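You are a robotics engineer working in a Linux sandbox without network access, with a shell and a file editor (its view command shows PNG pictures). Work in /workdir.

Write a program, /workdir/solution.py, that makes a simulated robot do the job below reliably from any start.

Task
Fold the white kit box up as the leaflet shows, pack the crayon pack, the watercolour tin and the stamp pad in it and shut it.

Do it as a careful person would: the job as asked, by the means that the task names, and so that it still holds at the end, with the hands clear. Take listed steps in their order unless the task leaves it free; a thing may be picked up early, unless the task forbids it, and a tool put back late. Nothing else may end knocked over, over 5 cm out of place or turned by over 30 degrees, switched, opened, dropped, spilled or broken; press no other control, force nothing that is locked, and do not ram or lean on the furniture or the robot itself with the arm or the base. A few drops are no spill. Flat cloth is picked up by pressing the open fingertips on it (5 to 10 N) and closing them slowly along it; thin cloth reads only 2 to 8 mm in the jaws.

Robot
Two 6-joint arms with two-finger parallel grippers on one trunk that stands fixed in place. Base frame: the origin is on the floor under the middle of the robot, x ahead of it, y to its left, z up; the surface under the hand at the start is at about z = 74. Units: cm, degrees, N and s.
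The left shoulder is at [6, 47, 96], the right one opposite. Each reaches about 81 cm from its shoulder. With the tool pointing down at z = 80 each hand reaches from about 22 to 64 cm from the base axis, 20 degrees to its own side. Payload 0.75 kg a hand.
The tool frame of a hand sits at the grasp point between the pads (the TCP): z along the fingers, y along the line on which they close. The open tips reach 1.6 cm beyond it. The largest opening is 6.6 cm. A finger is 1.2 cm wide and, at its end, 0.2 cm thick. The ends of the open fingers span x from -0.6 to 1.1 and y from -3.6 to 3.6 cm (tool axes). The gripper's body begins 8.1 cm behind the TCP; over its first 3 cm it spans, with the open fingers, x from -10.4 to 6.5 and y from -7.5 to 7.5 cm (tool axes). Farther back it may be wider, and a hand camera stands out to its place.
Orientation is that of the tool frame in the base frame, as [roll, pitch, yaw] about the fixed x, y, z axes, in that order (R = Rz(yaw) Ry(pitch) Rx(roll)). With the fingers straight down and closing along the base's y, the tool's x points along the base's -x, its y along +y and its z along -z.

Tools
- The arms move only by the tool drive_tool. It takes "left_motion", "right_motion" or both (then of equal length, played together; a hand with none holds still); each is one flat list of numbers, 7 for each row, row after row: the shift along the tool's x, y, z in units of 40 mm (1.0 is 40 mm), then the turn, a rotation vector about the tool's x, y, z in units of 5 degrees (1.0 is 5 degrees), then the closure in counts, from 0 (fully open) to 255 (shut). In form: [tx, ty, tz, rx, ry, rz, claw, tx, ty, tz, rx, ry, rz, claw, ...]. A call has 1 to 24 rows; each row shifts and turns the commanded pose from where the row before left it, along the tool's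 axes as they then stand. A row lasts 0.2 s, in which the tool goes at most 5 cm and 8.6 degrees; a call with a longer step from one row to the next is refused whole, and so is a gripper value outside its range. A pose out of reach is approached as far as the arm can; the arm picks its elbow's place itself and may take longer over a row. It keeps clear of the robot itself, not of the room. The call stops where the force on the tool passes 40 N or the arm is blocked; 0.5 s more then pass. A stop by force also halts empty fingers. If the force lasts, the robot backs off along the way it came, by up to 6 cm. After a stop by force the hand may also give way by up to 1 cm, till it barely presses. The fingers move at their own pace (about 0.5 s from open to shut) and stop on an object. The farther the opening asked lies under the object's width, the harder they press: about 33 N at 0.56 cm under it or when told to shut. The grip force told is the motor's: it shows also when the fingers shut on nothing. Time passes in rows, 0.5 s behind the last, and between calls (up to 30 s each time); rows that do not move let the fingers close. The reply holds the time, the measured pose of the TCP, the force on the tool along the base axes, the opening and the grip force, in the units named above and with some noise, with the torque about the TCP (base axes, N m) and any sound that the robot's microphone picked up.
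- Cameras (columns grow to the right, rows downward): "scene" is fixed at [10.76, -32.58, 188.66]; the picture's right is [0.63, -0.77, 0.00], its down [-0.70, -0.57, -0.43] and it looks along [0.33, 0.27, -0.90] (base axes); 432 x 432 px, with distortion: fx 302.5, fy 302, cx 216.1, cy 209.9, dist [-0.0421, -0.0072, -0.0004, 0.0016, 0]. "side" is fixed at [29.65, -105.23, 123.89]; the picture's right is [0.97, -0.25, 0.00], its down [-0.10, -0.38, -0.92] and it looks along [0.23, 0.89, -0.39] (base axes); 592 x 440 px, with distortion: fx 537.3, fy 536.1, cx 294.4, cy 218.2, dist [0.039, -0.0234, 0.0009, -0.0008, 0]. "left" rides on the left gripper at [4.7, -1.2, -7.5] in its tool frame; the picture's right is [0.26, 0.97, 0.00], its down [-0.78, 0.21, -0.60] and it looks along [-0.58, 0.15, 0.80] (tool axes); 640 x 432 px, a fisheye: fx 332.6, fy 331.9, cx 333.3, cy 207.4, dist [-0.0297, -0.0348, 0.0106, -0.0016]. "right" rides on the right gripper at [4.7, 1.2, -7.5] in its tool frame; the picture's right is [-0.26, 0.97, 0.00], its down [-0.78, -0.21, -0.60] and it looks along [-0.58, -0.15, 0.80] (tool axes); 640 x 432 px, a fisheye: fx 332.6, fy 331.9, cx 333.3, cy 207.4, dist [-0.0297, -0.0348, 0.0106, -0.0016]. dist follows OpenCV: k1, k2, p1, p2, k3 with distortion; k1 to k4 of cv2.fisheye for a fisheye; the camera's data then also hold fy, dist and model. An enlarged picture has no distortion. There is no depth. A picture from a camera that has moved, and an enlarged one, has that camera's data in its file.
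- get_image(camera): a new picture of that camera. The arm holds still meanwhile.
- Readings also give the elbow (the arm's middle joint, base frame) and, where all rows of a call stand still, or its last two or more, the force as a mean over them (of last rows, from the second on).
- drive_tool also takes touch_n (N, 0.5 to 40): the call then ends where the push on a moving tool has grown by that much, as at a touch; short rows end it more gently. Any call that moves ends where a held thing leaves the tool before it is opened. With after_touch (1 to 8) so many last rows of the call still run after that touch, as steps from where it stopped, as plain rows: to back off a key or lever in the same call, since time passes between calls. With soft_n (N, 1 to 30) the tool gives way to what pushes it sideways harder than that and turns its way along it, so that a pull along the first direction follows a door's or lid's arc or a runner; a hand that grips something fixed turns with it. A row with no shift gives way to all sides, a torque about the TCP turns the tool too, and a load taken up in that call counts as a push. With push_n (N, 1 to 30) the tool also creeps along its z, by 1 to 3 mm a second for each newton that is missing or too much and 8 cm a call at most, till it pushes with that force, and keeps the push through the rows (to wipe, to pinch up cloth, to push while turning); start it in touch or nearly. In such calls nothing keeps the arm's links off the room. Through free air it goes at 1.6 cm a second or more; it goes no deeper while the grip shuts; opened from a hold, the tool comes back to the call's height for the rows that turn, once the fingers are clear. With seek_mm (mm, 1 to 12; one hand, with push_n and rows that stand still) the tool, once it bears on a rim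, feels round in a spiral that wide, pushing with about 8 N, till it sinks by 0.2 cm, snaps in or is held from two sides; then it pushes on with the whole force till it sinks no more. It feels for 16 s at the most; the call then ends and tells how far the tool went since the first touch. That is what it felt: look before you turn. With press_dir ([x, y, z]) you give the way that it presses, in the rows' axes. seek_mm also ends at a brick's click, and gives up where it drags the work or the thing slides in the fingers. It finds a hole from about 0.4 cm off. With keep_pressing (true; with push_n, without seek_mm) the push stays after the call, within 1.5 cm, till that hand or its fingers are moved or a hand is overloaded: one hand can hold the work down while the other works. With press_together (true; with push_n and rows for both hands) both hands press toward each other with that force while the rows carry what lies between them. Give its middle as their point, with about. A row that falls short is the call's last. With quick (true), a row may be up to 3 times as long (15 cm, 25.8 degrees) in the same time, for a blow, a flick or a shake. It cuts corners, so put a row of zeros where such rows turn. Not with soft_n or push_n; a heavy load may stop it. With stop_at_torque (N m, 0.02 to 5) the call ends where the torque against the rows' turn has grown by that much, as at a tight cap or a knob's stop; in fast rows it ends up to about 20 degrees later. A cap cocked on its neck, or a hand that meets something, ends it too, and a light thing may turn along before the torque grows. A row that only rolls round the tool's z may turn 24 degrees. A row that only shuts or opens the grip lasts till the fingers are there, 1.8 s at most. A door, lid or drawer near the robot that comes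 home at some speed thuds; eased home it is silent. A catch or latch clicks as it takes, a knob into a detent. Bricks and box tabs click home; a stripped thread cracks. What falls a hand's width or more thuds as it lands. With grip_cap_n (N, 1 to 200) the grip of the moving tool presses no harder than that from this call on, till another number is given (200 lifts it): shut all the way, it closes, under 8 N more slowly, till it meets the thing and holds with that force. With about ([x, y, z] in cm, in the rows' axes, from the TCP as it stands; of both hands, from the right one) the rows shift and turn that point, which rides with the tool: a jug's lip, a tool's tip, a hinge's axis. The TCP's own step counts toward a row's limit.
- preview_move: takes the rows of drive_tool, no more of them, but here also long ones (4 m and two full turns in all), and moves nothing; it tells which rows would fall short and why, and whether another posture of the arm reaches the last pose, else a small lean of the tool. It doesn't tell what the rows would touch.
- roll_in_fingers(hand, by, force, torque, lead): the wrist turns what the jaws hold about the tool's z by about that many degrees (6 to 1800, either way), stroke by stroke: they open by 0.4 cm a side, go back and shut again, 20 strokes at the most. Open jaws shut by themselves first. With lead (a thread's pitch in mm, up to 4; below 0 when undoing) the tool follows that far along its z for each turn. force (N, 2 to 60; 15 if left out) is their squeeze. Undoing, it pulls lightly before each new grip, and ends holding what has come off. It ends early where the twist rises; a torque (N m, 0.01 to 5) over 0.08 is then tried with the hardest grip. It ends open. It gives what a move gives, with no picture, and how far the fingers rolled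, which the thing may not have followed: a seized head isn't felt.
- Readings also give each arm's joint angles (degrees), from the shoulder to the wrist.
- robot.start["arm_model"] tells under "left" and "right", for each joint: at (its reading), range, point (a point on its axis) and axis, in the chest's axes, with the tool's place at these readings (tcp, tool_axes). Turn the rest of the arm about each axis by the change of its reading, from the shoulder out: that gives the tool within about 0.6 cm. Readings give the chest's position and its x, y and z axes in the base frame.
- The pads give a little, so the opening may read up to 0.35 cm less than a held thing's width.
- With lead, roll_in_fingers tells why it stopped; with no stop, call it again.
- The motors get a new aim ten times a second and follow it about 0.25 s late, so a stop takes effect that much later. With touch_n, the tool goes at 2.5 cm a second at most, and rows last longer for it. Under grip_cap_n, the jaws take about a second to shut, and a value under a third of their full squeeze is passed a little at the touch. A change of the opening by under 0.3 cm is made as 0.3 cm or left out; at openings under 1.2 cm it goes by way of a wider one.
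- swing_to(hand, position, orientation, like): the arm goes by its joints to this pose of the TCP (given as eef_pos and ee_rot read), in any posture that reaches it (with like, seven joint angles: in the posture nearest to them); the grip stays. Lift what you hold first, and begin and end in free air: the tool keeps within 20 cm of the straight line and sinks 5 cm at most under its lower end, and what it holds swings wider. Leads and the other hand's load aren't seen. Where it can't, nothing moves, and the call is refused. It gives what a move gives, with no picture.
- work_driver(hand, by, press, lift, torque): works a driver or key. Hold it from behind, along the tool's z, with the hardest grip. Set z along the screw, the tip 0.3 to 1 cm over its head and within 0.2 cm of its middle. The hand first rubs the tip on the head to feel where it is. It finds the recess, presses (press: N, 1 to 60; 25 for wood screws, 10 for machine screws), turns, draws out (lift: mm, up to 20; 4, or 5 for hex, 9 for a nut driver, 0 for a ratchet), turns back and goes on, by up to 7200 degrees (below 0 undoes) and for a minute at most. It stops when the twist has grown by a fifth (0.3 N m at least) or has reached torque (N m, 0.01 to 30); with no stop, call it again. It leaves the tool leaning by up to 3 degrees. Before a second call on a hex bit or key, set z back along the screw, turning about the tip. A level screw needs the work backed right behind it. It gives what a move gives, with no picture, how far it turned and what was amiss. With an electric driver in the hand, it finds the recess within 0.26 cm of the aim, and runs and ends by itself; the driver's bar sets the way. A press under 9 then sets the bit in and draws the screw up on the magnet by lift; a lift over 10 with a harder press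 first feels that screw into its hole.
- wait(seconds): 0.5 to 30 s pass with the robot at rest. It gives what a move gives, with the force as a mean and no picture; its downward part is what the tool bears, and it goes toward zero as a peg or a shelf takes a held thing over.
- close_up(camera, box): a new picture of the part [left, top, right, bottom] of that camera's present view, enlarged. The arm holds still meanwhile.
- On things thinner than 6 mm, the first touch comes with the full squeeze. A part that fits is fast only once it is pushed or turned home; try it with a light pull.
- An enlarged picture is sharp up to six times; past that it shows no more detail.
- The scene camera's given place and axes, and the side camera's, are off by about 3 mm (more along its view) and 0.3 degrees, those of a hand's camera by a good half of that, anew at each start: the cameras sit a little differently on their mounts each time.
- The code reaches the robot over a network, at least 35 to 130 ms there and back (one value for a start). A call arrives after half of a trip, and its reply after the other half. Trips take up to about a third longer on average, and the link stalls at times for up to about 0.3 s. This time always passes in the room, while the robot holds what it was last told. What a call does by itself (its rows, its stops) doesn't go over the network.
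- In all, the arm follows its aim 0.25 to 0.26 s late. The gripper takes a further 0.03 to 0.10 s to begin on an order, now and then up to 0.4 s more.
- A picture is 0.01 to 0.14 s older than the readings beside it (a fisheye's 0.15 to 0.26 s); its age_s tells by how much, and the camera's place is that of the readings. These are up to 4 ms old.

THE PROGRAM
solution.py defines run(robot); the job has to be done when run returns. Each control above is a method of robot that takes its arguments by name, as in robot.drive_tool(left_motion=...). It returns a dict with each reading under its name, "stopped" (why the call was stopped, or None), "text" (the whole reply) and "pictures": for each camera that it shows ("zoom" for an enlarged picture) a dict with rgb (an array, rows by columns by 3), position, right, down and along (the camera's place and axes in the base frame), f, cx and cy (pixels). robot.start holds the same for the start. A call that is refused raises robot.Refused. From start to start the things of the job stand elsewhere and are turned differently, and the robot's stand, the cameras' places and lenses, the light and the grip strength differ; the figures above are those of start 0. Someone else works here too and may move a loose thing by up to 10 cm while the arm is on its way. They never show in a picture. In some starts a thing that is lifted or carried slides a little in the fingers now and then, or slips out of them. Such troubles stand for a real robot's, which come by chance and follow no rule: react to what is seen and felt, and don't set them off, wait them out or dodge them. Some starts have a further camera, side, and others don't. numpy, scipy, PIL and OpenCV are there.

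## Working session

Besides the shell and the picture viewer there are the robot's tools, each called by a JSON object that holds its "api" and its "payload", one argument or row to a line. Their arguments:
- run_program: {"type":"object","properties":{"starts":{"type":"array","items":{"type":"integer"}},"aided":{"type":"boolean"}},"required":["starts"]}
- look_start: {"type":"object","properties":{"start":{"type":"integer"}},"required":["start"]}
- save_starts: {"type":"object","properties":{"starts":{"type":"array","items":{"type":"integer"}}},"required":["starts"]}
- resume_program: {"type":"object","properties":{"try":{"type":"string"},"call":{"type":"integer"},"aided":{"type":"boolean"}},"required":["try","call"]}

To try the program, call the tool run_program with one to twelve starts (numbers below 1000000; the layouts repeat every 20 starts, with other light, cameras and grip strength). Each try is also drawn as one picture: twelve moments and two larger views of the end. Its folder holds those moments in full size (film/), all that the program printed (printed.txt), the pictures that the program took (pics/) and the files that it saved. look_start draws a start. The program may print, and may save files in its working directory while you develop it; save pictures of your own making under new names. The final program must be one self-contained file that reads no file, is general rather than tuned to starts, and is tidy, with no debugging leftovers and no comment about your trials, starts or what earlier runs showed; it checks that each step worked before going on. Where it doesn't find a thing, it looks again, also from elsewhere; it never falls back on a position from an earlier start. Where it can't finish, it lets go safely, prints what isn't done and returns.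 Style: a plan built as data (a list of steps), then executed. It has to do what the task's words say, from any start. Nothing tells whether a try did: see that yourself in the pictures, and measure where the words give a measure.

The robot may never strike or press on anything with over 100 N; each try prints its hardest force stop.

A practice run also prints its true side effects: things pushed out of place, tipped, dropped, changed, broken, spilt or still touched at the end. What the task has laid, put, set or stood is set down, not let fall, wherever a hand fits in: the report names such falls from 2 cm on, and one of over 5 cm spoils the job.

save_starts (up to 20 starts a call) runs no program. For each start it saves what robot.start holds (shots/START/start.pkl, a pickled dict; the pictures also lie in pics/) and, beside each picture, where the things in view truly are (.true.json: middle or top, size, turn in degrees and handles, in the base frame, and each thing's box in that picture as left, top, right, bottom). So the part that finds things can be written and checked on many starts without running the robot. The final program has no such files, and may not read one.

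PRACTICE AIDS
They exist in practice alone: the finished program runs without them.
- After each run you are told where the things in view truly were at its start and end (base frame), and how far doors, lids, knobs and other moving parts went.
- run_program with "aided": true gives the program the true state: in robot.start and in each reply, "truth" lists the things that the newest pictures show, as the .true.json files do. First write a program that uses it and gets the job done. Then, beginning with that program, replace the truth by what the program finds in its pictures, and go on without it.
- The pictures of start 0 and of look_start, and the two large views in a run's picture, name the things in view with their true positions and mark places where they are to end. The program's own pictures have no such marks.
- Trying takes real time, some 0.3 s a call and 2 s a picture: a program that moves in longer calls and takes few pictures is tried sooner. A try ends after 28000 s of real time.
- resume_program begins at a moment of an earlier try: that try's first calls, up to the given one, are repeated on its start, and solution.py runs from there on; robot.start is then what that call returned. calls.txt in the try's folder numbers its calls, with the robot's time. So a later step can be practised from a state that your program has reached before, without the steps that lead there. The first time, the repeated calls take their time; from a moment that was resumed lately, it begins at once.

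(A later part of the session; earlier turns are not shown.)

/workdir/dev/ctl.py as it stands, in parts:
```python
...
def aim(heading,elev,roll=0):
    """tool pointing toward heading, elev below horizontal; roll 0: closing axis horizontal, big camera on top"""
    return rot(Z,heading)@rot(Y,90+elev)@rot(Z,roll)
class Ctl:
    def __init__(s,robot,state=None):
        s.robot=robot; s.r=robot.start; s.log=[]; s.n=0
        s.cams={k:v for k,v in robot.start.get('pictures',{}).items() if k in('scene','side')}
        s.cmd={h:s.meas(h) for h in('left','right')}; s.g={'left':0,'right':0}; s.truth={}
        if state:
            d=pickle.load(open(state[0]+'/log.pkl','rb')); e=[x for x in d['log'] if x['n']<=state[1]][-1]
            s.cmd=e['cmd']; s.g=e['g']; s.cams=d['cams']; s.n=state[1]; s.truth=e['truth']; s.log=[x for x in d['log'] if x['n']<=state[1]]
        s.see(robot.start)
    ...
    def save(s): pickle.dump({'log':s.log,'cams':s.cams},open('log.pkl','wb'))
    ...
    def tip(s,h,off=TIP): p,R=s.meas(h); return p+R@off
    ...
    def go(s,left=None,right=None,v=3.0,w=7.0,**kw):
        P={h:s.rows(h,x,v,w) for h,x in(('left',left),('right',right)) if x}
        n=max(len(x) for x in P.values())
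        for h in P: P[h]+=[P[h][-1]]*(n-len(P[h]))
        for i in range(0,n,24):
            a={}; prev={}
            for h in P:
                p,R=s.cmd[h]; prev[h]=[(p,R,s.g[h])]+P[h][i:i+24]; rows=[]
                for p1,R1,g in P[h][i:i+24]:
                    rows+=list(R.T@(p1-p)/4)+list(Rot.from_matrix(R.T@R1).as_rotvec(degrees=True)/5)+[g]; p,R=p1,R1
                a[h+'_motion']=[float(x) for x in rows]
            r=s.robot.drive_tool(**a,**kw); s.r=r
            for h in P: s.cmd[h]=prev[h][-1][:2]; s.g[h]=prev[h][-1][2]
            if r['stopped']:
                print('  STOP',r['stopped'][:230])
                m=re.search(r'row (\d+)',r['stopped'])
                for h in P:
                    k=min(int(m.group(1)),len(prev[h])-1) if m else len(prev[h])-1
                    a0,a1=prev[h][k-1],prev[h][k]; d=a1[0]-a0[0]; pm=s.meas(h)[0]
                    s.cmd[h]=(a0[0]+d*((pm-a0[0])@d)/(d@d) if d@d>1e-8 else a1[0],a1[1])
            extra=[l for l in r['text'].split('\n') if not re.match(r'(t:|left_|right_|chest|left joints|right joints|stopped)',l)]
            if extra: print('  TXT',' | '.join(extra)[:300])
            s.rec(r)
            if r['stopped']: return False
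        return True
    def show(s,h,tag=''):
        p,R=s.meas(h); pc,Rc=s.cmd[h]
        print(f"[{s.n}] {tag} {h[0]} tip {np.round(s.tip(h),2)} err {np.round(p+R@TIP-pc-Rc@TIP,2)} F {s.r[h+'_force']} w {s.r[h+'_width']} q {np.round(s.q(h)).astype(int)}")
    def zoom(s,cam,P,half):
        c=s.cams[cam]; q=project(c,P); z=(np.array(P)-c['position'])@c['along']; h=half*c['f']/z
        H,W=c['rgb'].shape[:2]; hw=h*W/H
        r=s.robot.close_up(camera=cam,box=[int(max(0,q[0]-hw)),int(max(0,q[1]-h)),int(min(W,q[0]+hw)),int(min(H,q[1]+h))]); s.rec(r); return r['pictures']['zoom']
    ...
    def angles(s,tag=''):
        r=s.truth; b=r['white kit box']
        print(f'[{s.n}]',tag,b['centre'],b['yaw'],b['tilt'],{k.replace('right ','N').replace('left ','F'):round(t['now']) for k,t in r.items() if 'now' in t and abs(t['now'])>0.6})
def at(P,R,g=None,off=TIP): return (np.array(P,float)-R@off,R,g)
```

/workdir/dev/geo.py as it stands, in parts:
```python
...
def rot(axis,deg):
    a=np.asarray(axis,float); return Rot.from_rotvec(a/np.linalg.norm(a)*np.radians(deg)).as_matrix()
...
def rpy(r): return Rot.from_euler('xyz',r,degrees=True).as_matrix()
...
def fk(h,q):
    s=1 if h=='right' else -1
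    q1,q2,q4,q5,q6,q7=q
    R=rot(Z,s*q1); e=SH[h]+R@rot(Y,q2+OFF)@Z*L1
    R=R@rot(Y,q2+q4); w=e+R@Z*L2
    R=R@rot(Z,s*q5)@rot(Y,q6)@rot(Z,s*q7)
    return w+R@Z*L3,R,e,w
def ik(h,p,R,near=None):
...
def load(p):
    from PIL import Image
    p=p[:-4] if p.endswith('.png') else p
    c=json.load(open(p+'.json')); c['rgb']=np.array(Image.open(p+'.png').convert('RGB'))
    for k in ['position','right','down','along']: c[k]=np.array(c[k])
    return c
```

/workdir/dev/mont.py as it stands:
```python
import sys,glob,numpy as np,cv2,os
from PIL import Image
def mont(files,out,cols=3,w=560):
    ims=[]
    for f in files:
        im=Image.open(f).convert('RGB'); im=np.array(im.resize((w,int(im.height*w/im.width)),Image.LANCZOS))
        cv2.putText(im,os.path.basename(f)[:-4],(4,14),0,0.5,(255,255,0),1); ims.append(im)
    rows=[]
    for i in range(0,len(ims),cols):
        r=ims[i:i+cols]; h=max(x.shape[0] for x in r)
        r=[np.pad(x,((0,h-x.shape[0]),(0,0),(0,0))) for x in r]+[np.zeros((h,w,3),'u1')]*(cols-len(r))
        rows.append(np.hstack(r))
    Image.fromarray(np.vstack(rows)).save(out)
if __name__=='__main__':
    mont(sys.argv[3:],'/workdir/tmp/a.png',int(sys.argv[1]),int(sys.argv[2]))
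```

View /workdir/tmp/a.png

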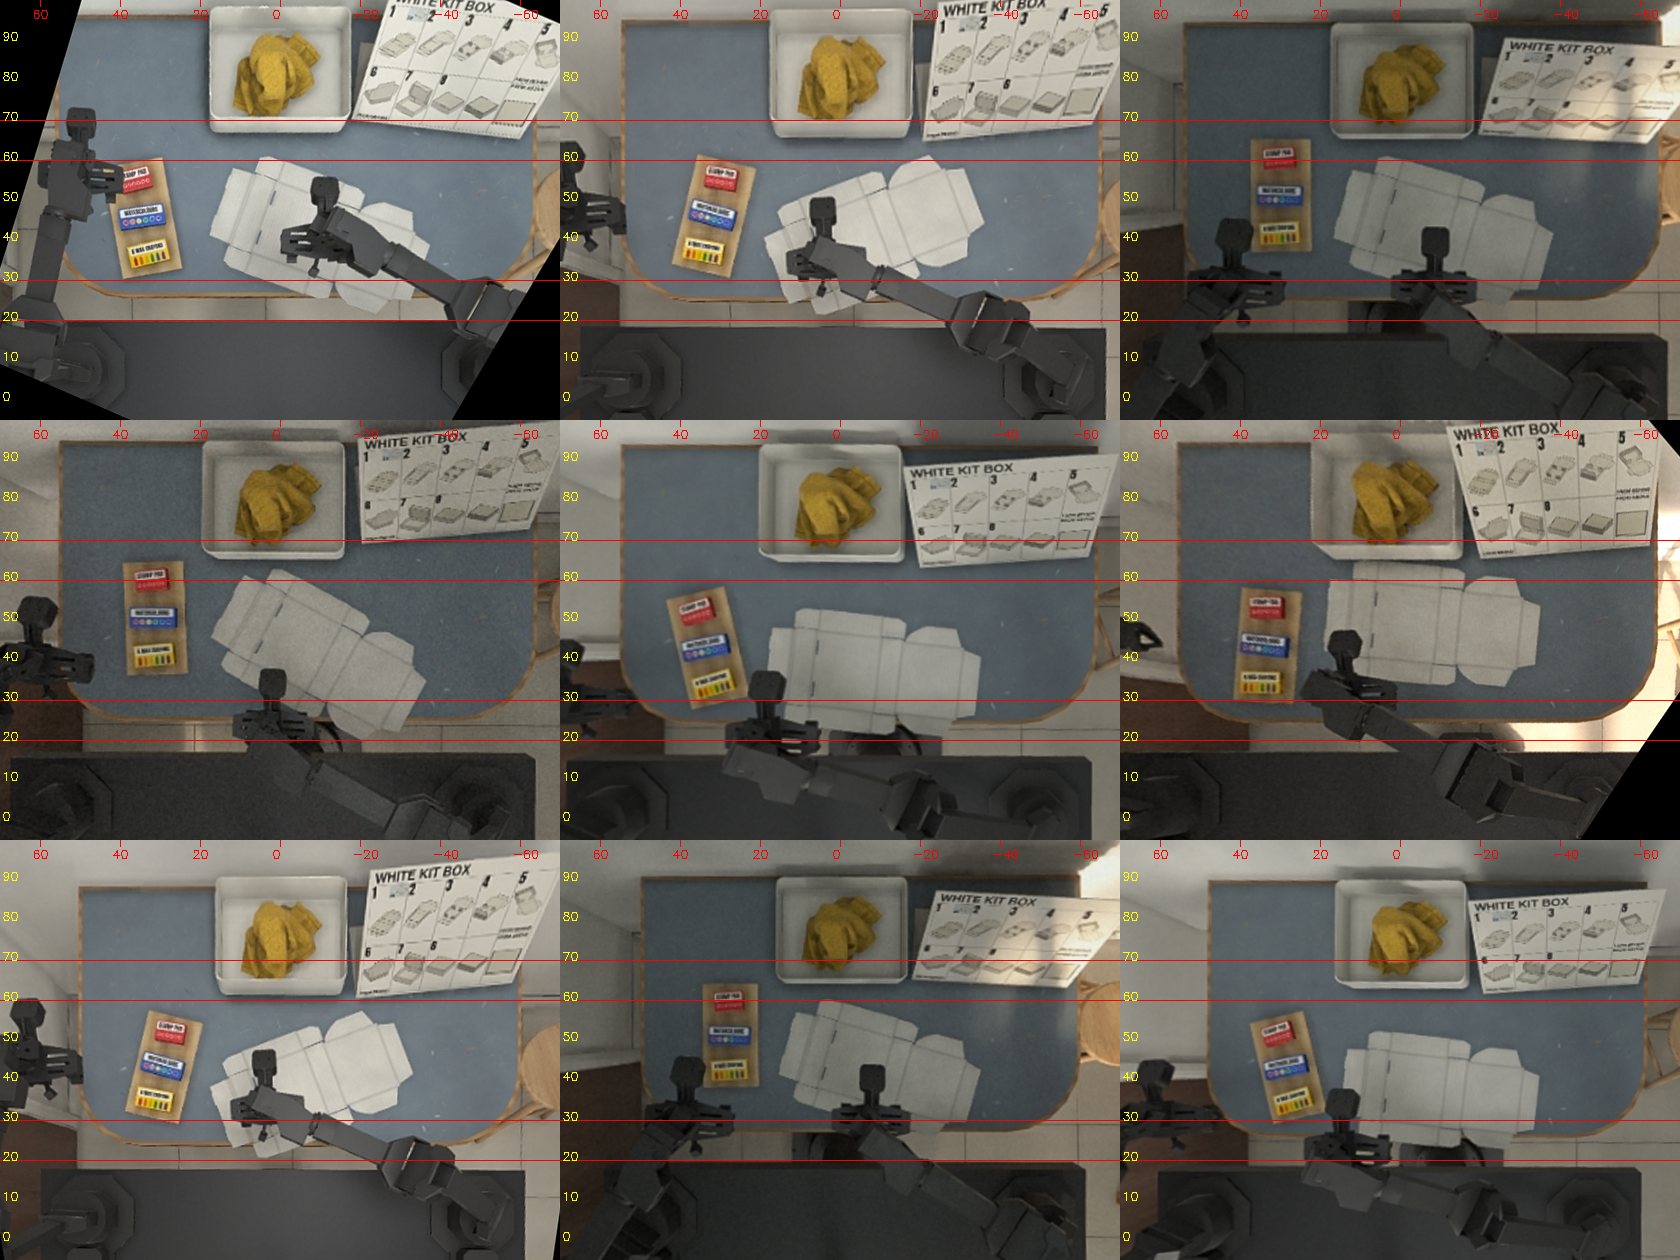

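```bash
cd /workdir
cat > solution.py <<'E'
import sys; sys.path.insert(0,'/workdir/dev')
from ctl import *
def run(robot):
    c=Ctl(robot)
    try: main(c)
    finally: c.save()
def main(c):
    b=c.truth['white kit box']; th=b['yaw']+180; B=rot(Z,th); o=np.array(b['centre'][:2]+[74.0])
    W=lambda u,v,z:o+B@np.array([u,v,z])
    RR=aim(th,45,90)
    off=np.array([0.3,3.3*np.sign(-RR[2,1]),1.6])
    c.go(right=[at(W(-16,-2,10),RR,0,off)]); c.show('right')
    RL=aim(-55,55)
    c.go(left=[at(W(0,5,10),RL,255)]); c.show('left')
    c.go(left=[at(W(0,5,2),RL,255)]); c.show('left')
    c.go(left=[at(W(0,5,-0.5),RL,255)],v=0.6); c.show('left')
    c.go(right=[at(W(-16,-2,1.5),RR,0,off)]); c.show('right')
    for z in (0.8,0.4,0.1,-0.1,-0.3):
        c.go(right=[at(W(-16,-2,z),RR,0,off)]); c.show('right'); print((c.tip('right',off)-o)@B)
    c.zoom('side',W(-12,-2,3),6)
    for u,z in ((-15,-0.2),(-14,-0.2),(-13,-0.2),(-12,-0.1),(-12,0.6),(-12,1.3),(-11.8,2.2),(-11,3.2)):
        c.go(right=[at(W(u,-2,z),RR,0,off)],v=0.4); c.show('right'); print((c.tip('right',off)-o)@B)
        c.zoom('side',W(-12,-2,3),6); c.angles()
E
```

```text
(no output)
```

{"api": "run_program", "payload": {
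  "starts": [0],
  "aided": true
}}

```text
start 0: the program ran to its end; ended at 24 s after 27 calls; force stops 0; side effects: kit box is still touched; picture: runs/005_start0/film.png
truly, at the start (base frame, cm): white kit box middle [45.8, -2.5, 74.1], turned -174.0 degrees; crayon pack middle [33.3, 37.1, 75.4], turned -103.0 degrees; white kit box inside top [45.8, -2.6, 74.3], turned -174.0 degrees; watercolour tin middle [42.1, 34.5, 75.4], turned -108.0 degrees; stamp pad middle [50.9, 32.0, 75.5], turned -102.0 degrees; white kit box right side middle [33.8, -3.7, 74.1], turned to 0.0 degrees (shut 90.0, open 0.0); white kit box right front ear middle [32.7, 7.1, 74.1], turned to -0.0 degrees (shut 90.0, open 0.0); white kit box right back ear middle [34.8, -14.4, 74.1], turned to 0.0 degrees (shut 90.0, open 0.0); white kit box front wall middle [44.7, 8.3, 74.1], turned to -0.0 degrees (shut 90.0, open 0.0); white kit box wall top middle [44.4, 11.3, 74.1], turned to -0.0 degrees (shut 90.0, open 0.0); white kit box inner wall middle [44.1, 14.2, 74.1], turned to -0.0 degrees (shut 90.0, open 0.0); white kit box back wall middle [46.8, -13.2, 74.1], turned to -0.0 degrees (shut 90.0, open 0.0); goods board middle [42.1, 34.5, 74.3], turned -106.0 degrees; white kit box right lid wing middle [36.9, -24.9, 74.1], turned to 0.0 degrees (shut 90.0, open 0.0); white kit box left side middle [57.8, -1.3, 74.1], turned to 0.0 degrees (shut 90.0, open 0.0); white kit box left front ear middle [56.7, 9.4, 74.1], turned to -0.0 degrees (shut 90.0, open 0.0)
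truly, at the end (base frame, cm): white kit box middle [46.2, -3.0, 74.1], turned -174.0 degrees; crayon pack middle [33.3, 37.1, 75.4], turned -103.0 degrees; white kit box inside top [46.3, -3.2, 74.3], turned -174.0 degrees; watercolour tin middle [42.1, 34.5, 75.4], turned -108.0 degrees; stamp pad middle [50.9, 32.0, 75.5], turned -102.0 degrees; white kit box front wall middle [45.2, 7.7, 74.2], turned to 0.0 degrees (shut 90.0, open 0.0); white kit box wall top middle [44.9, 10.7, 74.2], turned to -0.0 degrees (shut 90.0, open 0.0); white kit box inner wall middle [44.6, 13.6, 74.2], turned to -0.0 degrees (shut 90.0, open 0.0); white kit box right side middle [34.2, -4.2, 74.2], turned to 0.0 degrees (shut 90.0, open 0.0); white kit box right front ear middle [33.2, 6.5, 74.2], turned to 0.0 degrees (shut 90.0, open 0.0); white kit box left side middle [58.2, -1.9, 74.2], turned to 0.0 degrees (shut 90.0, open 0.0); white kit box left front ear middle [57.2, 8.8, 74.2], turned to 0.0 degrees (shut 90.0, open 0.0); white kit box back wall middle [47.3, -13.8, 74.1], turned to 0.0 degrees (shut 90.0, open 0.0); white kit box right back ear middle [35.3, -14.9, 74.2], turned to 0.0 degrees (shut 90.0, open 0.0); white kit box left back ear middle [59.3, -12.6, 74.2], turned to 0.0 degrees (shut 90.0, open 0.0); white kit box lid middle [48.3, -24.1, 74.1], turned to -0.0 degrees (shut 90.0, open 0.0)
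truly, parts that move: white kit box right side turns from 90 (shut) to 0 (open) degrees: 0 at the start, 0 to 0 on the way, 0 at the end; white kit box right front ear turns from 90 (shut) to 0 (open) degrees: -0 at the start, -0 to -0 on the way, 0 at the end; white kit box right back ear turns from 90 (shut) to 0 (open) degrees: 0 at the start, 0 to 0 on the way, 0 at the end; white kit box front wall turns from 90 (shut) to 0 (open) degrees: -0 at the start, -0 to -0 on the way, 0 at the end; white kit box wall top turns from 90 (shut) to 0 (open) degrees: -0 at the start, -0 to -0 on the way, -0 at the end; white kit box inner wall turns from 90 (shut) to 0 (open) degrees: -0 at the start, -0 to -0 on the way, -0 at the end; white kit box back wall turns from 90 (shut) to 0 (open) degrees: -0 at the start, -0 to -0 on the way, 0 at the end; white kit box right lid wing turns from 90 (shut) to 0 (open) degrees: 0 at the start, 0 to 0 on the way, 0 at the end
.99 -4.69 87.41] err [-0.43  1.23  9.57] F [-1.8, -2.8, 1.4] w 6.6 q [ 72  22 104 -50  44 175]
[6]  r tip [32.04 -4.55 87.03] err [-0.37  1.37  9.9 ] F [0.2, 1.7, 2.5] w 6.6 q [ 71  22 104 -50  43 175]
[-16.39562279  -1.30816072  11.00204826]
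[7]  r tip [32.08 -4.62 86.6 ] err [-0.34  1.29  9.86] F [-0.4, 1.0, 3.9] w 6.6 q [ 71  22 104 -50  43 175]
[-16.37751007  -1.39648528  10.58023834]
  TXT right hand out of reach, approached as far as the arm can: row 1 (row 1: joint 6 at its end (1 is at the shoulder); short by 0.5 cm and 1.0 degrees)
[8]  r tip [32.08 -4.64 86.56] err [-0.34  1.27 10.12] F [-0.4, 0.5, 2.9] w 6.6 q [ 71  23 104 -50  43 175]
[-16.37831488  -1.42198963  10.54012121]
[9]  r tip [32.1  -4.63 86.48] err [-0.32  1.28 10.24] F [-0.5, 1.8, 2.7] w 6.6 q [ 71  23 104 -50  43 176]
[-16.3591773   -1.4057256   10.46023834]
[10]  r tip [32.08 -4.62 86.3 ] err [-0.33  1.29 10.27] F [-0.3, 1.6, 2.8] w 6.6 q [ 71  23 104 -50  42 175]
[-16.37647743  -1.4109295   10.29580545]
[12]  r tip [32.75 -4.82 85.8 ] err [-0.67  0.99  9.67] F [-3.5, -7.2, 0.7] w 6.6 q [ 70  24 104 -50  42 175]
[-15.74539221  -1.6806177    9.80108713]
[13]  [46.2, -3.0, 74.1] -174.0 0 {}
[14]  r tip [33.81 -4.46 85.76] err [-0.6   1.25  9.63] F [-4.5, -7.4, 0.9] w 6.6 q [ 69  25 102 -50  42 173]
[-14.64548994  -1.44356786   9.75816397]
[15]  [46.2, -3.0, 74.1] -174.0 0 {}
[16]  r tip [34.74 -4.15 85.56] err [-0.67  1.45  9.43] F [-3.9, -7.8, 2.3] w 6.6 q [ 68  26 100 -49  42 172]
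[-13.69380632  -1.23353459   9.5610287 ]
[17]  [46.2, -3.0, 74.1] -174.0 0 {}
[18]  r tip [35.73 -3.86 85.42] err [-0.67  1.64  9.19] F [-3.5, -8.1, 0.9] w 6.6 q [ 67  27  98 -49  41 170]
[-12.6795096  -1.0457883   9.4210287]
[19]  [46.2, -3.0, 74.1] -174.0 0 {}
[20]  r tip [35.76 -3.65 85.68] err [-0.64  1.85  8.75] F [-2.9, -6.8, -0.3] w 6.6 q [ 67  27  98 -48  42 169]
[-12.63151322  -0.85836345   9.69963285]
[21]  [46.2, -3.0, 74.1] -174.0 0 {}
[22]  r tip [35.8  -3.68 85.85] err [-0.59  1.82  8.21] F [-2.3, -4.4, -1.6] w 6.6 q [ 67  27  97 -46  42 168]
[-12.60105428  -0.90994154   9.88120251]
[23]  [46.2, -3.0, 74.1] -174.0 0 {}
[24]  r tip [35.97 -3.6  86.23] err [-0.63  1.88  7.7 ] F [-1.7, -2.3, -3.1] w 6.6 q [ 67  27  96 -45  43 166]
[-12.43342167  -0.8663558   10.28010512]
[25]  [46.2, -3.0, 74.1] -174.0 0 {}
[26]  r tip [36.77 -3.18 87.29] err [-0.62  2.21  7.76] F [-2.3, -3.0, -2.8] w 6.6 q [ 66  27  94 -44  44 163]
[-11.59521109  -0.52674236  11.34007833]
[27]  [46.2, -3.0, 74.1] -174.0 0 {}
```

```bash
cd /workdir; cat > m.sh <<'E'
#!/bin/bash
# montage of the newest run: m.sh cols width [sed range]
d=$(ls -d /workdir/runs/*/ | tail -1)
python3 /workdir/dev/mont.py $1 $2 $(ls $d/pics/*.png | grep -v /000_ | sed -n "${3:-1,\$}p")
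E
chmod +x m.sh; ./m.sh 3 500
```

```text
(no output)
```

View /workdir/tmp/a.png

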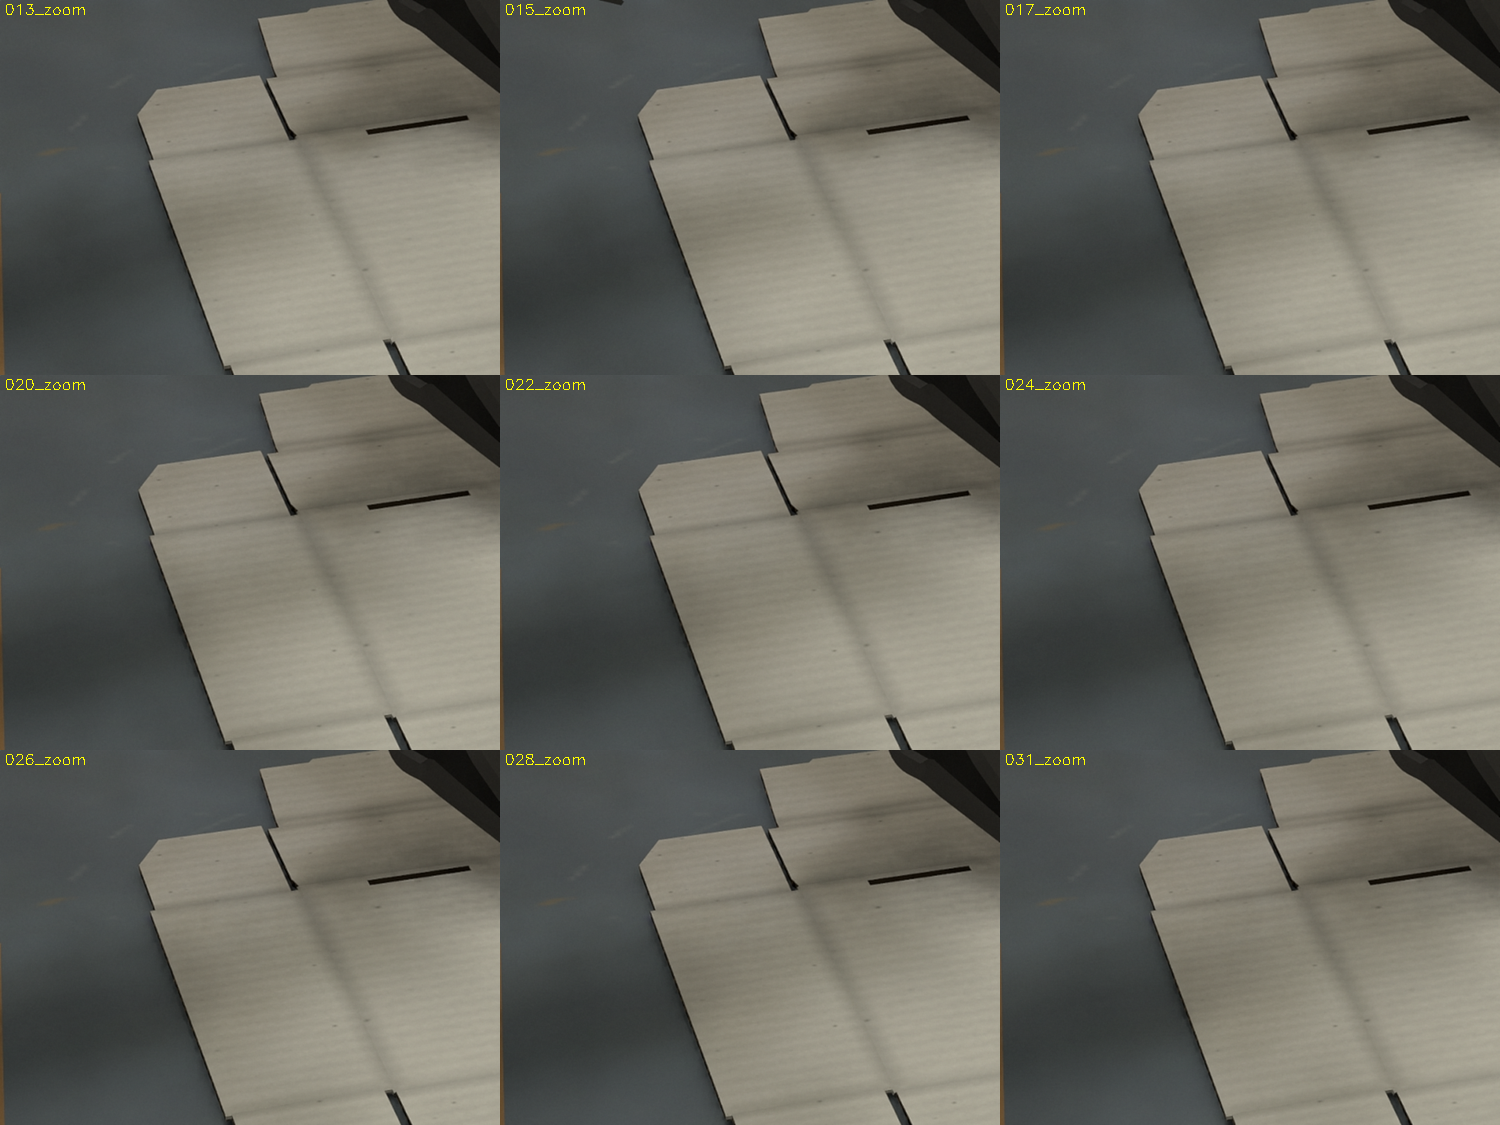

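```bash
cd /workdir; python3 - <<'E'
import re
s=open('dev/ctl.py').read()
s=s.replace("""        for i in range(0,n,24):
            a={}; prev={}""","""        for h in P:
            q=s.q(h)
            for p1,R1,g in P[h]:
                q1=ik(h,p1,R1,q)
                if q1 is None or (q1<LO).any() or (q1>HI).any() or np.abs(q1-q).max()>45: raise RuntimeError(f'path {h} {np.round(p1,1)} {np.round(q)} -> {q1}')
                q=q1
        for i in range(0,n,24):
            a={}; prev={}""")
s=s.replace("class Ctl:","""LO=np.array([-175,-104,2,-175,-105,-175]); HI=np.array([175,70,178,175,126,175])
def runner(robot,main,state=None):
    import sys,traceback
    c=Ctl(robot,state); old=sys.stdout; sys.stdout=open('out.txt','w')
    try: main(c)
    except Exception: traceback.print_exc(file=sys.stdout)
    finally: c.save(); sys.stdout.close(); sys.stdout=old
class Ctl:""")
open('dev/ctl.py','w').write(s)
E
cat > o.sh <<'E'
#!/bin/bash
d=$(ls -d /workdir/runs/*/ | tail -1); echo $d; cat $d/out.txt
E
chmod +x o.sh
python3 - <<'E'
import sys; sys.path.insert(0,'/workdir/dev')
from ctl import *
for hd in (6,20,35):
  for el in (35,45,60):
    for roll in (90,-90):
        RR=aim(hd,el,roll); off=np.array([0.3,3.3*np.sign(-RR[2,1]),1.6])
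        print(hd,el,roll,np.round(ik('right',*at([30,-6,74],RR,0,off)[:2])))
E
cat > solution.py <<'E'
import sys; sys.path.insert(0,'/workdir/dev')
from ctl import *
def run(robot): runner(robot,main)
def main(c):
    b=c.truth['white kit box']; th=b['yaw']+180; B=rot(Z,th); o=np.array(b['centre'][:2]+[74.0])
    W=lambda u,v,z:o+B@np.array([u,v,z])
    RR=aim(th,45,-90)
    off=np.array([0.3,3.3*np.sign(-RR[2,1]),1.6])
    c.go(right=[at(W(-16,-2,10),RR,0,off)]); c.show('right')
    RL=aim(-55,55)
    c.go(left=[at(W(0,5,10),RL,255)])
    c.go(left=[at(W(0,5,2),RL,255)])
    c.go(left=[at(W(0,5,-0.5),RL,255)],v=0.6); c.show('left')
    def sh(): print(c.n,np.round((c.tip('right',off)-o)@B,2),c.r['right_force'])
    c.go(right=[at(W(-16,-2,1.5),RR,0,off)]); c.show('right')
    for z in (0.8,0.4,0.1,-0.1,-0.3):
        c.go(right=[at(W(-16,-2,z),RR,0,off)]); sh()
    c.zoom('side',W(-12,-2,3),6)
    for u,z in ((-15,-0.2),(-14,-0.2),(-13,-0.2),(-12,-0.1),(-12,0.6),(-12,1.3),(-11.8,2.2),(-11,3.2)):
        c.go(right=[at(W(u,-2,z),RR,0,off)],v=0.4); sh()
        c.zoom('side',W(-12,-2,3),6); c.angles()
E
```

```text
6 35 90 [  78.   41.  107.  -84.   52. -129.]
6 35 -90 [ 78.  42. 106. -83.  52.  50.]
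6 45 90 [  74.   38.  106.  -73.   43. -143.]
6 45 -90 [ 74.  39. 104. -72.  44.  36.]
6 60 90 [  68.   37.  101.  -47.   37. -171.]
6 60 -90 [ 68.  37.  99. -46.  38.   8.]
20 35 90 [  75.   38.  116. -104.   44. -122.]
20 35 -90 [  76.   38.  115. -102.   44.   57.]
20 45 90 [  72.   35.  113.  -89.   34. -139.]
20 45 -90 [ 72.  36. 111. -88.  34.  40.]
20 60 90 [ 66.  35. 105. -51.  28. 179.]
20 60 -90 [ 67.  35. 104. -50.  29.  -1.]
35 35 90 [  70.   36.  122. -130.   39. -110.]
35 35 -90 [  71.   36.  122. -129.   38.   69.]
35 45 90 [  68.   33.  118. -115.   25. -129.]
35 45 -90 [  69.   33.  117. -113.   25.   50.]
35 60 90 [ 64.  33. 108. -50.  18. 165.]
35 60 -90 [ 65.  34. 107. -50.  19. -16.]
```

{"api": "run_program", "payload": {
  "starts": [0],
  "aided": true
}}

```text
start 0: the program ran to its end; ended at 25 s after 27 calls; force stops 0; side effects: kit box is still touched; picture: runs/006_start0/film.png
truly, at the start (base frame, cm): white kit box middle [45.8, -2.5, 74.1], turned -174.0 degrees; crayon pack middle [33.3, 37.1, 75.4], turned -103.0 degrees; white kit box inside top [45.8, -2.6, 74.3], turned -174.0 degrees; watercolour tin middle [42.1, 34.5, 75.4], turned -108.0 degrees; stamp pad middle [50.9, 32.0, 75.5], turned -102.0 degrees; white kit box right side middle [33.8, -3.7, 74.1], turned to 0.0 degrees (shut 90.0, open 0.0); white kit box right front ear middle [32.7, 7.1, 74.1], turned to -0.0 degrees (shut 90.0, open 0.0); white kit box right back ear middle [34.8, -14.4, 74.1], turned to 0.0 degrees (shut 90.0, open 0.0); white kit box front wall middle [44.7, 8.3, 74.1], turned to -0.0 degrees (shut 90.0, open 0.0); white kit box wall top middle [44.4, 11.3, 74.1], turned to -0.0 degrees (shut 90.0, open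 0.0); white kit box inner wall middle [44.1, 14.2, 74.1], turned to -0.0 degrees (shut 90.0, open 0.0); white kit box back wall middle [46.8, -13.2, 74.1], turned to -0.0 degrees (shut 90.0, open 0.0); goods board middle [42.1, 34.5, 74.3], turned -106.0 degrees; white kit box right lid wing middle [36.9, -24.9, 74.1], turned to 0.0 degrees (shut 90.0, open 0.0); white kit box left side middle [57.8, -1.3, 74.1], turned to 0.0 degrees (shut 90.0, open 0.0); white kit box left front ear middle [56.7, 9.4, 74.1], turned to -0.0 degrees (shut 90.0, open 0.0)
truly, at the end (base frame, cm): white kit box middle [46.3, -3.0, 74.1], turned -175.0 degrees; crayon pack middle [33.3, 37.1, 75.4], turned -103.0 degrees; white kit box inside top [46.3, -3.2, 74.3], turned -175.0 degrees; watercolour tin middle [42.1, 34.5, 75.4], turned -108.0 degrees; stamp pad middle [50.9, 32.0, 75.5], turned -102.0 degrees; white kit box right side middle [34.2, -4.1, 74.1], turned to 0.0 degrees (shut 90.0, open 0.0); white kit box front wall middle [45.2, 7.8, 74.2], turned to 0.0 degrees (shut 90.0, open 0.0); white kit box wall top middle [44.9, 10.8, 74.2], turned to -0.0 degrees (shut 90.0, open 0.0); white kit box right back ear middle [35.3, -14.8, 74.2], turned to 0.0 degrees (shut 90.0, open 0.0); white kit box inner wall middle [44.7, 13.7, 74.2], turned to -0.0 degrees (shut 90.0, open 0.0); white kit box right front ear middle [33.2, 6.6, 74.2], turned to 0.0 degrees (shut 90.0, open 0.0); white kit box left side middle [58.3, -1.8, 74.2], turned to 0.0 degrees (shut 90.0, open 0.0); white kit box left front ear middle [57.2, 8.9, 74.2], turned to 0.0 degrees (shut 90.0, open 0.0); white kit box back wall middle [47.3, -13.8, 74.1], turned to 0.0 degrees (shut 90.0, open 0.0);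 white kit box left back ear middle [59.3, -12.5, 74.2], turned to 0.0 degrees (shut 90.0, open 0.0); white kit box right lid wing middle [37.4, -25.4, 74.2], turned to 0.0 degrees (shut 90.0, open 0.0)
truly, parts that move: white kit box right side turns from 90 (shut) to 0 (open) degrees: 0 at the start, 0 to 0 on the way, 0 at the end; white kit box right front ear turns from 90 (shut) to 0 (open) degrees: -0 at the start, -0 to -0 on the way, 0 at the end; white kit box right back ear turns from 90 (shut) to 0 (open) degrees: 0 at the start, 0 to 0 on the way, 0 at the end; white kit box front wall turns from 90 (shut) to 0 (open) degrees: -0 at the start, -0 to -0 on the way, 0 at the end; white kit box wall top turns from 90 (shut) to 0 (open) degrees: -0 at the start, -0 to -0 on the way, -0 at the end; white kit box inner wall turns from 90 (shut) to 0 (open) degrees: -0 at the start, -0 to -0 on the way, -0 at the end; white kit box back wall turns from 90 (shut) to 0 (open) degrees: -0 at the start, -0 to -0 on the way, 0 at the end; white kit box right lid wing turns from 90 (shut) to 0 (open) degrees: 0 at the start, 0 to 0 on the way, 0 at the end
```

```bash
cd /workdir; ./o.sh; ./m.sh 3 420
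```

```text
/workdir/runs/006_start0/
[1]  r tip [32.49 -6.03 85.5 ] err [ 0.07 -0.11 -0.84] F [2.7, 8.8, -4.6] w 6.6 q [ 74  26 104 -60  50  19]
[4]  l tip [45.58  2.31 74.86] err [ 0.3  -0.16  1.36] F [-8.6, 8.5, 14.9] w 0.0 q [ 47  45  88  22  12 -28]
[5]  r tip [32.59 -5.62 78.67] err [0.18 0.3  0.84] F [-1.6, -2.2, 2.4] w 6.6 q [ 74  36 104 -70  45  33]
6 [-15.76  -1.77   1.57] [-1.4, -3.5, 2.7]
7 [-15.76  -1.77   1.19] [-2.2, -3.0, 3.6]
8 [-15.79  -1.87   0.84] [-2.1, -3.1, 3.7]
9 [-15.82  -1.87   0.63] [-1.3, -4.9, 3.2]
10 [-15.81  -1.86   0.48] [-1.9, -4.6, 3.8]
12 [-15.08  -1.9    0.52] [-1.8, -6.7, 2.9]
[13]  [46.2, -2.9, 74.1] -174.0 0 {}
14 [-13.99  -1.89   0.55] [-2.8, -6.9, 3.4]
[15]  [46.2, -2.9, 74.1] -174.0 0 {}
16 [-12.98  -1.92   0.46] [-3.3, -6.9, 4.5]
[17]  [46.2, -3.0, 74.1] -174.0 0 {}
18 [-11.96  -1.89   0.48] [-3.6, -6.7, 3.0]
[19]  [46.2, -3.0, 74.1] -175.0 0 {}
20 [-12.05  -2.03   0.37] [-0.4, -3.3, -0.4]
[21]  [46.2, -3.0, 74.1] -175.0 0 {}
22 [-12.15  -2.22   0.33] [-0.5, 1.6, -5.3]
[23]  [46.2, -3.0, 74.1] -175.0 0 {}
24 [-12.09  -2.26   1.07] [1.0, 2.4, -5.5]
[25]  [46.3, -3.0, 74.1] -175.0 0 {}
26 [-11.43  -2.49   1.85] [0.6, -1.6, -4.2]
[27]  [46.3, -3.0, 74.1] -175.0 0 {}
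```

View /workdir/tmp/a.png

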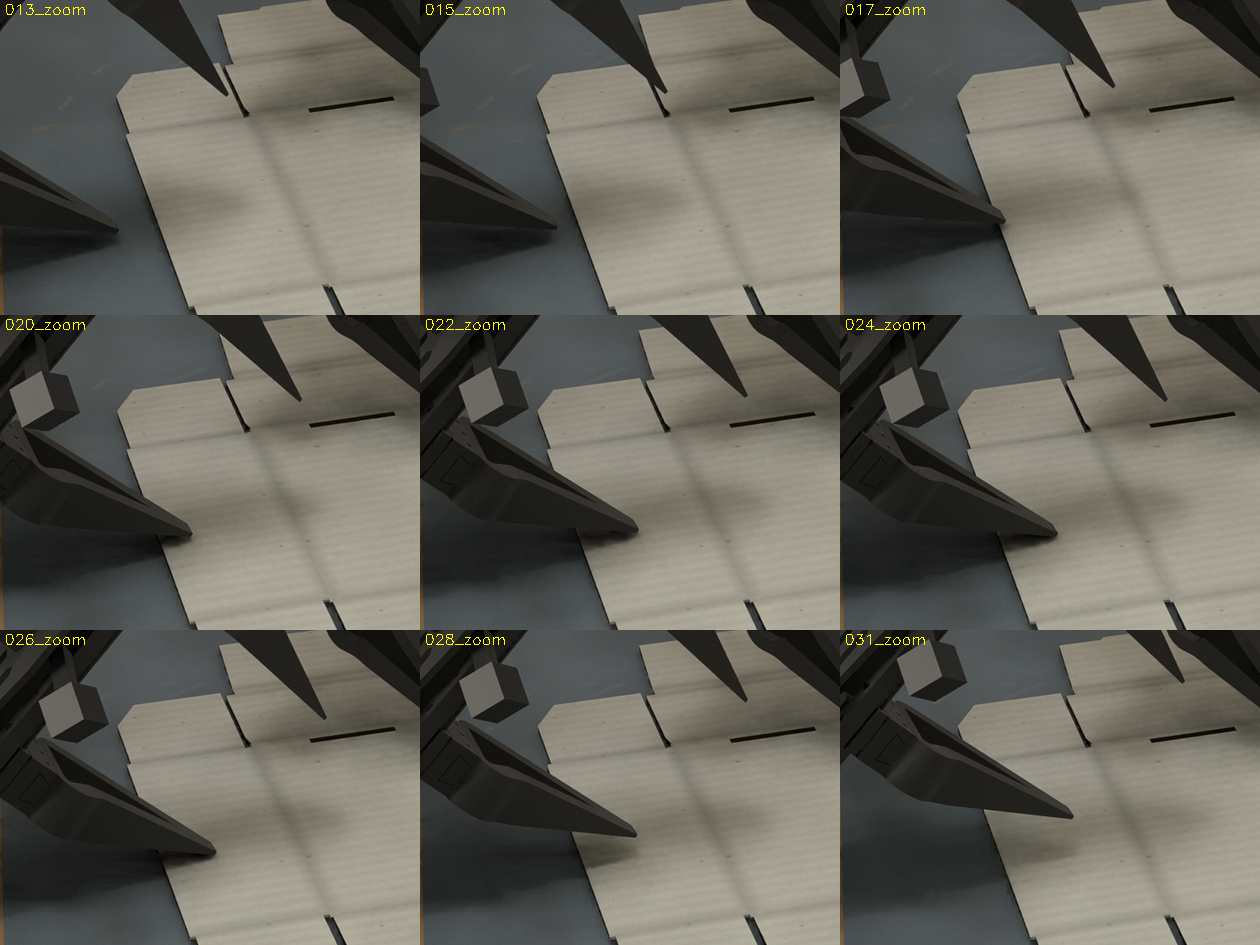

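```bash
cd /workdir; cat > dev/fitk.py <<'E'
import sys; sys.path.insert(0,'/workdir/dev')
from ctl import *
def jac(h,q):
    p,R,_,_=fk(h,q); J=np.zeros((6,6))
    for i in range(6):
        d=q.astype(float).copy(); d[i]+=0.01; p1,R1,_,_=fk(h,d)
        J[:3,i]=(p1-p)/100/np.radians(0.01); J[3:,i]=Rot.from_matrix(R1@R.T).as_rotvec()/np.radians(0.01)
    return J
if __name__=='__main__':
  for run in sys.argv[1:]:
    D=[];T=[]
    for e in pickle.load(open(run+'/log.pkl','rb'))['log']:
        r=e['r']
        if 'right_force' not in r: continue
        for h in('left','right'):
            q=np.array(r[h+'_joint angles'])[[0,1,3,4,5,6]]; qc=ik(h,*e['cmd'][h],q)
            qm=ik(h,np.array(r[h+'_eef_pos']),rpy(r[h+'_ee_rot']),q)
            tau=jac(h,q).T@np.array(r[h+'_force']+r[h+'_moment'])
            D.append(qm-qc);T.append(tau)
            if h=='right' and len(sys.argv)==2: print(e['n'],np.round(qm-qc,2),np.round(tau,2))
    D=np.array(D);T=np.array(T)
    for i in range(6):
        k=np.polyfit(np.radians(D[:,i]),T[:,i],1); print(i,np.round(k,2),np.round(np.std(T[:,i]-np.polyval(k,np.radians(D[:,i]))),2),np.round(np.std(T[:,i]),2))
E
python3 dev/fitk.py runs/006_start0; python3 dev/fitk.py runs/004_start0 runs/006_start0 | head -6
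```

```text
1 [-0.07  1.3  -0.45  0.12  0.29  0.37] [ 0.93  1.37 -1.72 -0.24 -1.47  0.06]
2 [-0.05  1.23 -0.38  0.1   0.25  0.03] [ 0.65  0.61 -1.27 -0.18 -0.86  0.06]
3 [-0.04  1.2  -0.38  0.12  0.27  0.  ] [ 0.58  1.01 -1.22 -0.18 -1.02  0.04]
4 [-0.01  1.14 -0.41  0.19  0.33 -0.07] [ 0.93  0.79 -1.34 -0.14 -1.13  0.06]
5 [-0.05 -0.87 -0.33  0.36  0.3  -0.73] [-0.04 -0.64  0.43  0.16  0.57  0.03]
6 [-0.09 -0.85 -0.23  0.29  0.3  -0.7 ] [-0.48 -0.57  0.81  0.27  0.8   0.06]
7 [-0.09 -0.88 -0.21  0.32  0.3  -0.73] [ 0.   -1.01  0.52  0.18  0.73  0.03]
8 [-0.08 -0.87 -0.06  0.29  0.37 -0.59] [-0.11 -1.02  0.54  0.21  0.79  0.06]
9 [-0.09 -0.91 -0.    0.32  0.24 -0.69] [-0.86 -0.5   1.25  0.35  1.05  0.03]
10 [-0.1  -0.98 -0.01  0.4   0.25 -0.8 ] [-0.52 -0.84  1.02  0.28  1.01  0.04]
12 [ 0.22 -1.05  0.35  0.3   0.34 -0.17] [-1.16 -0.07  1.98  0.54  1.26  0.05]
14 [ 0.1  -1.05  0.29  0.25  0.22 -0.32] [-0.9  -0.21  2.04  0.57  1.31  0.03]
16 [ 0.05 -0.91  0.17  0.44  0.24 -0.47] [-0.74 -0.78  1.76  0.5   1.32  0.06]
18 [ 0.03 -0.77  0.13  0.28  0.14 -0.24] [-0.61 -0.01  2.14  0.61  1.15  0.02]
20 [-0.    0.29 -0.1   0.11 -0.1  -0.31] [-0.64  0.72  1.24  0.26  0.28 -0.04]
22 [-0.04  1.22 -0.23  0.03 -0.27 -0.41] [ 0.81  2.33  0.81  0.3  -0.86 -0.05]
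24 [ 0.12  1.4  -0.19  0.17 -0.1  -0.48] [ 0.45  2.16  0.36  0.14 -0.89 -0.03]
26 [ 0.12  1.39  0.29  0.07 -0.15 -0.18] [-0.61  2.24  1.52  0.36 -0.08 -0.04]
0 [-2.0925e+02  1.0000e-01] 0.57 0.63
1 [147.79  -0.84] 1.84 3.19
2 [96.83 -0.17] 1.19 1.28
3 [9.86 0.19] 0.18 0.21
4 [50.99  0.1 ] 0.72 0.73
5 [-2.99  0.  ] 0.03 0.04
0 [106.23   0.16] 0.32 0.78
1 [150.76  -0.83] 1.52 2.61
2 [ 1.6198e+02 -5.0000e-02] 0.88 1.35
3 [ 3.9  -0.13] 0.11 0.11
4 [61.02 -0.15] 0.49 0.63
5 [-1.16 -0.01] 0.04 0.04
```

```bash
cd /workdir; cat > solution.py <<'E'
import sys; sys.path.insert(0,'/workdir/dev')
from ctl import *
def run(robot): runner(robot,main,('/workdir/runs/006_start0',10))
def main(c):
    b=c.truth['white kit box']; th=b['yaw']+180; B=rot(Z,th); o=np.array([45.8,-2.5,74.0])
    W=lambda u,v,z:o+B@np.array([u,v,z])
    RR=aim(th,45,-90)
    off=np.array([0.3,3.3*np.sign(-RR[2,1]),1.6])
    def sh(): print(c.n,np.round((c.tip('right',off)-o)@B,2),c.r['right_force'])
    for z in (-0.5,-0.7,-0.9,-1.1,-1.3):
        c.go(right=[at(W(-16,-2,z),RR,0,off)]); sh()
    c.zoom('side',W(-12,-2,3),6)
    for u,z in ((-15,-1.2),(-14,-1.2),(-13,-1.2),(-12,-1.0),(-12,0.3),(-12,1.3),(-11.8,2.2),(-11,3.2)):
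        c.go(right=[at(W(u,-2,z),RR,0,off)],v=0.4); sh()
        c.zoom('side',W(-12,-2,3),6); c.angles()
E
```

```text
(no output)
```

{"api": "resume_program", "payload": {
  "try": "runs/006_start0",
  "call": 10,
  "aided": true
}}

```text
start 0: the program ran to its end; ended at 29 s after 22 calls; force stops 0; side effects: kit box is still touched; picture: runs/007_start0/film.png
truly, at the start (base frame, cm): white kit box middle [45.8, -2.5, 74.1], turned -174.0 degrees; crayon pack middle [33.3, 37.1, 75.4], turned -103.0 degrees; white kit box inside top [45.8, -2.6, 74.3], turned -174.0 degrees; watercolour tin middle [42.1, 34.5, 75.4], turned -108.0 degrees; stamp pad middle [50.9, 32.0, 75.5], turned -102.0 degrees; white kit box right side middle [33.8, -3.7, 74.1], turned to 0.0 degrees (shut 90.0, open 0.0); white kit box right front ear middle [32.7, 7.1, 74.1], turned to -0.0 degrees (shut 90.0, open 0.0); white kit box right back ear middle [34.8, -14.4, 74.1], turned to 0.0 degrees (shut 90.0, open 0.0); white kit box front wall middle [44.7, 8.3, 74.1], turned to -0.0 degrees (shut 90.0, open 0.0); white kit box wall top middle [44.4, 11.3, 74.1], turned to -0.0 degrees (shut 90.0, open 0.0); white kit box inner wall middle [44.1, 14.2, 74.1], turned to -0.0 degrees (shut 90.0, open 0.0); white kit box back wall middle [46.8, -13.2, 74.1], turned to -0.0 degrees (shut 90.0, open 0.0); goods board middle [42.1, 34.5, 74.3], turned -106.0 degrees; white kit box right lid wing middle [36.9, -24.9, 74.1], turned to 0.0 degrees (shut 90.0, open 0.0); white kit box left side middle [57.8, -1.3, 74.1], turned to 0.0 degrees (shut 90.0, open 0.0); white kit box left front ear middle [56.7, 9.4, 74.1], turned to -0.0 degrees (shut 90.0,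 open 0.0)
truly, at the end (base frame, cm): white kit box middle [47.8, -2.4, 74.1], turned -168.0 degrees; crayon pack middle [33.3, 37.1, 75.4], turned -103.0 degrees; white kit box inside top [47.9, -2.6, 74.3], turned -168.0 degrees; watercolour tin middle [42.1, 34.5, 75.4], turned -108.0 degrees; stamp pad middle [50.9, 32.0, 75.5], turned -102.0 degrees; white kit box right side middle [36.0, -5.0, 74.2], turned to 0.0 degrees (shut 90.0, open 0.0); white kit box front wall middle [45.5, 8.1, 74.2], turned to 0.0 degrees (shut 90.0, open 0.0); white kit box wall top middle [44.8, 11.1, 74.2], turned to -0.0 degrees (shut 90.0, open 0.0); white kit box inner wall middle [44.2, 13.9, 74.2], turned to -0.0 degrees (shut 90.0, open 0.0); white kit box right front ear middle [33.7, 5.5, 74.2], turned to 0.0 degrees (shut 90.0, open 0.0); white kit box right back ear middle [38.4, -15.5, 74.2], turned to 0.0 degrees (shut 90.0, open 0.0); white kit box left side middle [59.6, 0.2, 74.2], turned to 0.0 degrees (shut 90.0, open 0.0); white kit box left front ear middle [57.3, 10.7, 74.2], turned to 0.0 degrees (shut 90.0, open 0.0); white kit box back wall middle [50.1, -13.0, 74.2], turned to 0.0 degrees (shut 90.0, open 0.0); white kit box left back ear middle [61.9, -10.3, 74.2], turned to 0.0 degrees (shut 90.0, open 0.0); white kit box right lid wing middle [41.7, -25.8, 74.2], turned to 0.0 degrees (shut 90.0, open 0.0)
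truly, parts that move: white kit box right side turns from 90 (shut) to 0 (open) degrees: 0 at the start, 0 to 0 on the way, 0 at the end; white kit box right front ear turns from 90 (shut) to 0 (open) degrees: -0 at the start, -0 to -0 on the way, 0 at the end; white kit box right back ear turns from 90 (shut) to 0 (open) degrees: 0 at the start, 0 to 0 on the way, 0 at the end; white kit box front wall turns from 90 (shut) to 0 (open) degrees: -0 at the start, -0 to -0 on the way, 0 at the end; white kit box wall top turns from 90 (shut) to 0 (open) degrees: -0 at the start, -0 to -0 on the way, -0 at the end; white kit box inner wall turns from 90 (shut) to 0 (open) degrees: -0 at the start, -0 to -0 on the way, -0 at the end; white kit box back wall turns from 90 (shut) to 0 (open) degrees: -0 at the start, -0 to -0 on the way, 0 at the end; white kit box right lid wing turns from 90 (shut) to 0 (open) degrees: 0 at the start, 0 to 0 on the way, 0 at the end
```

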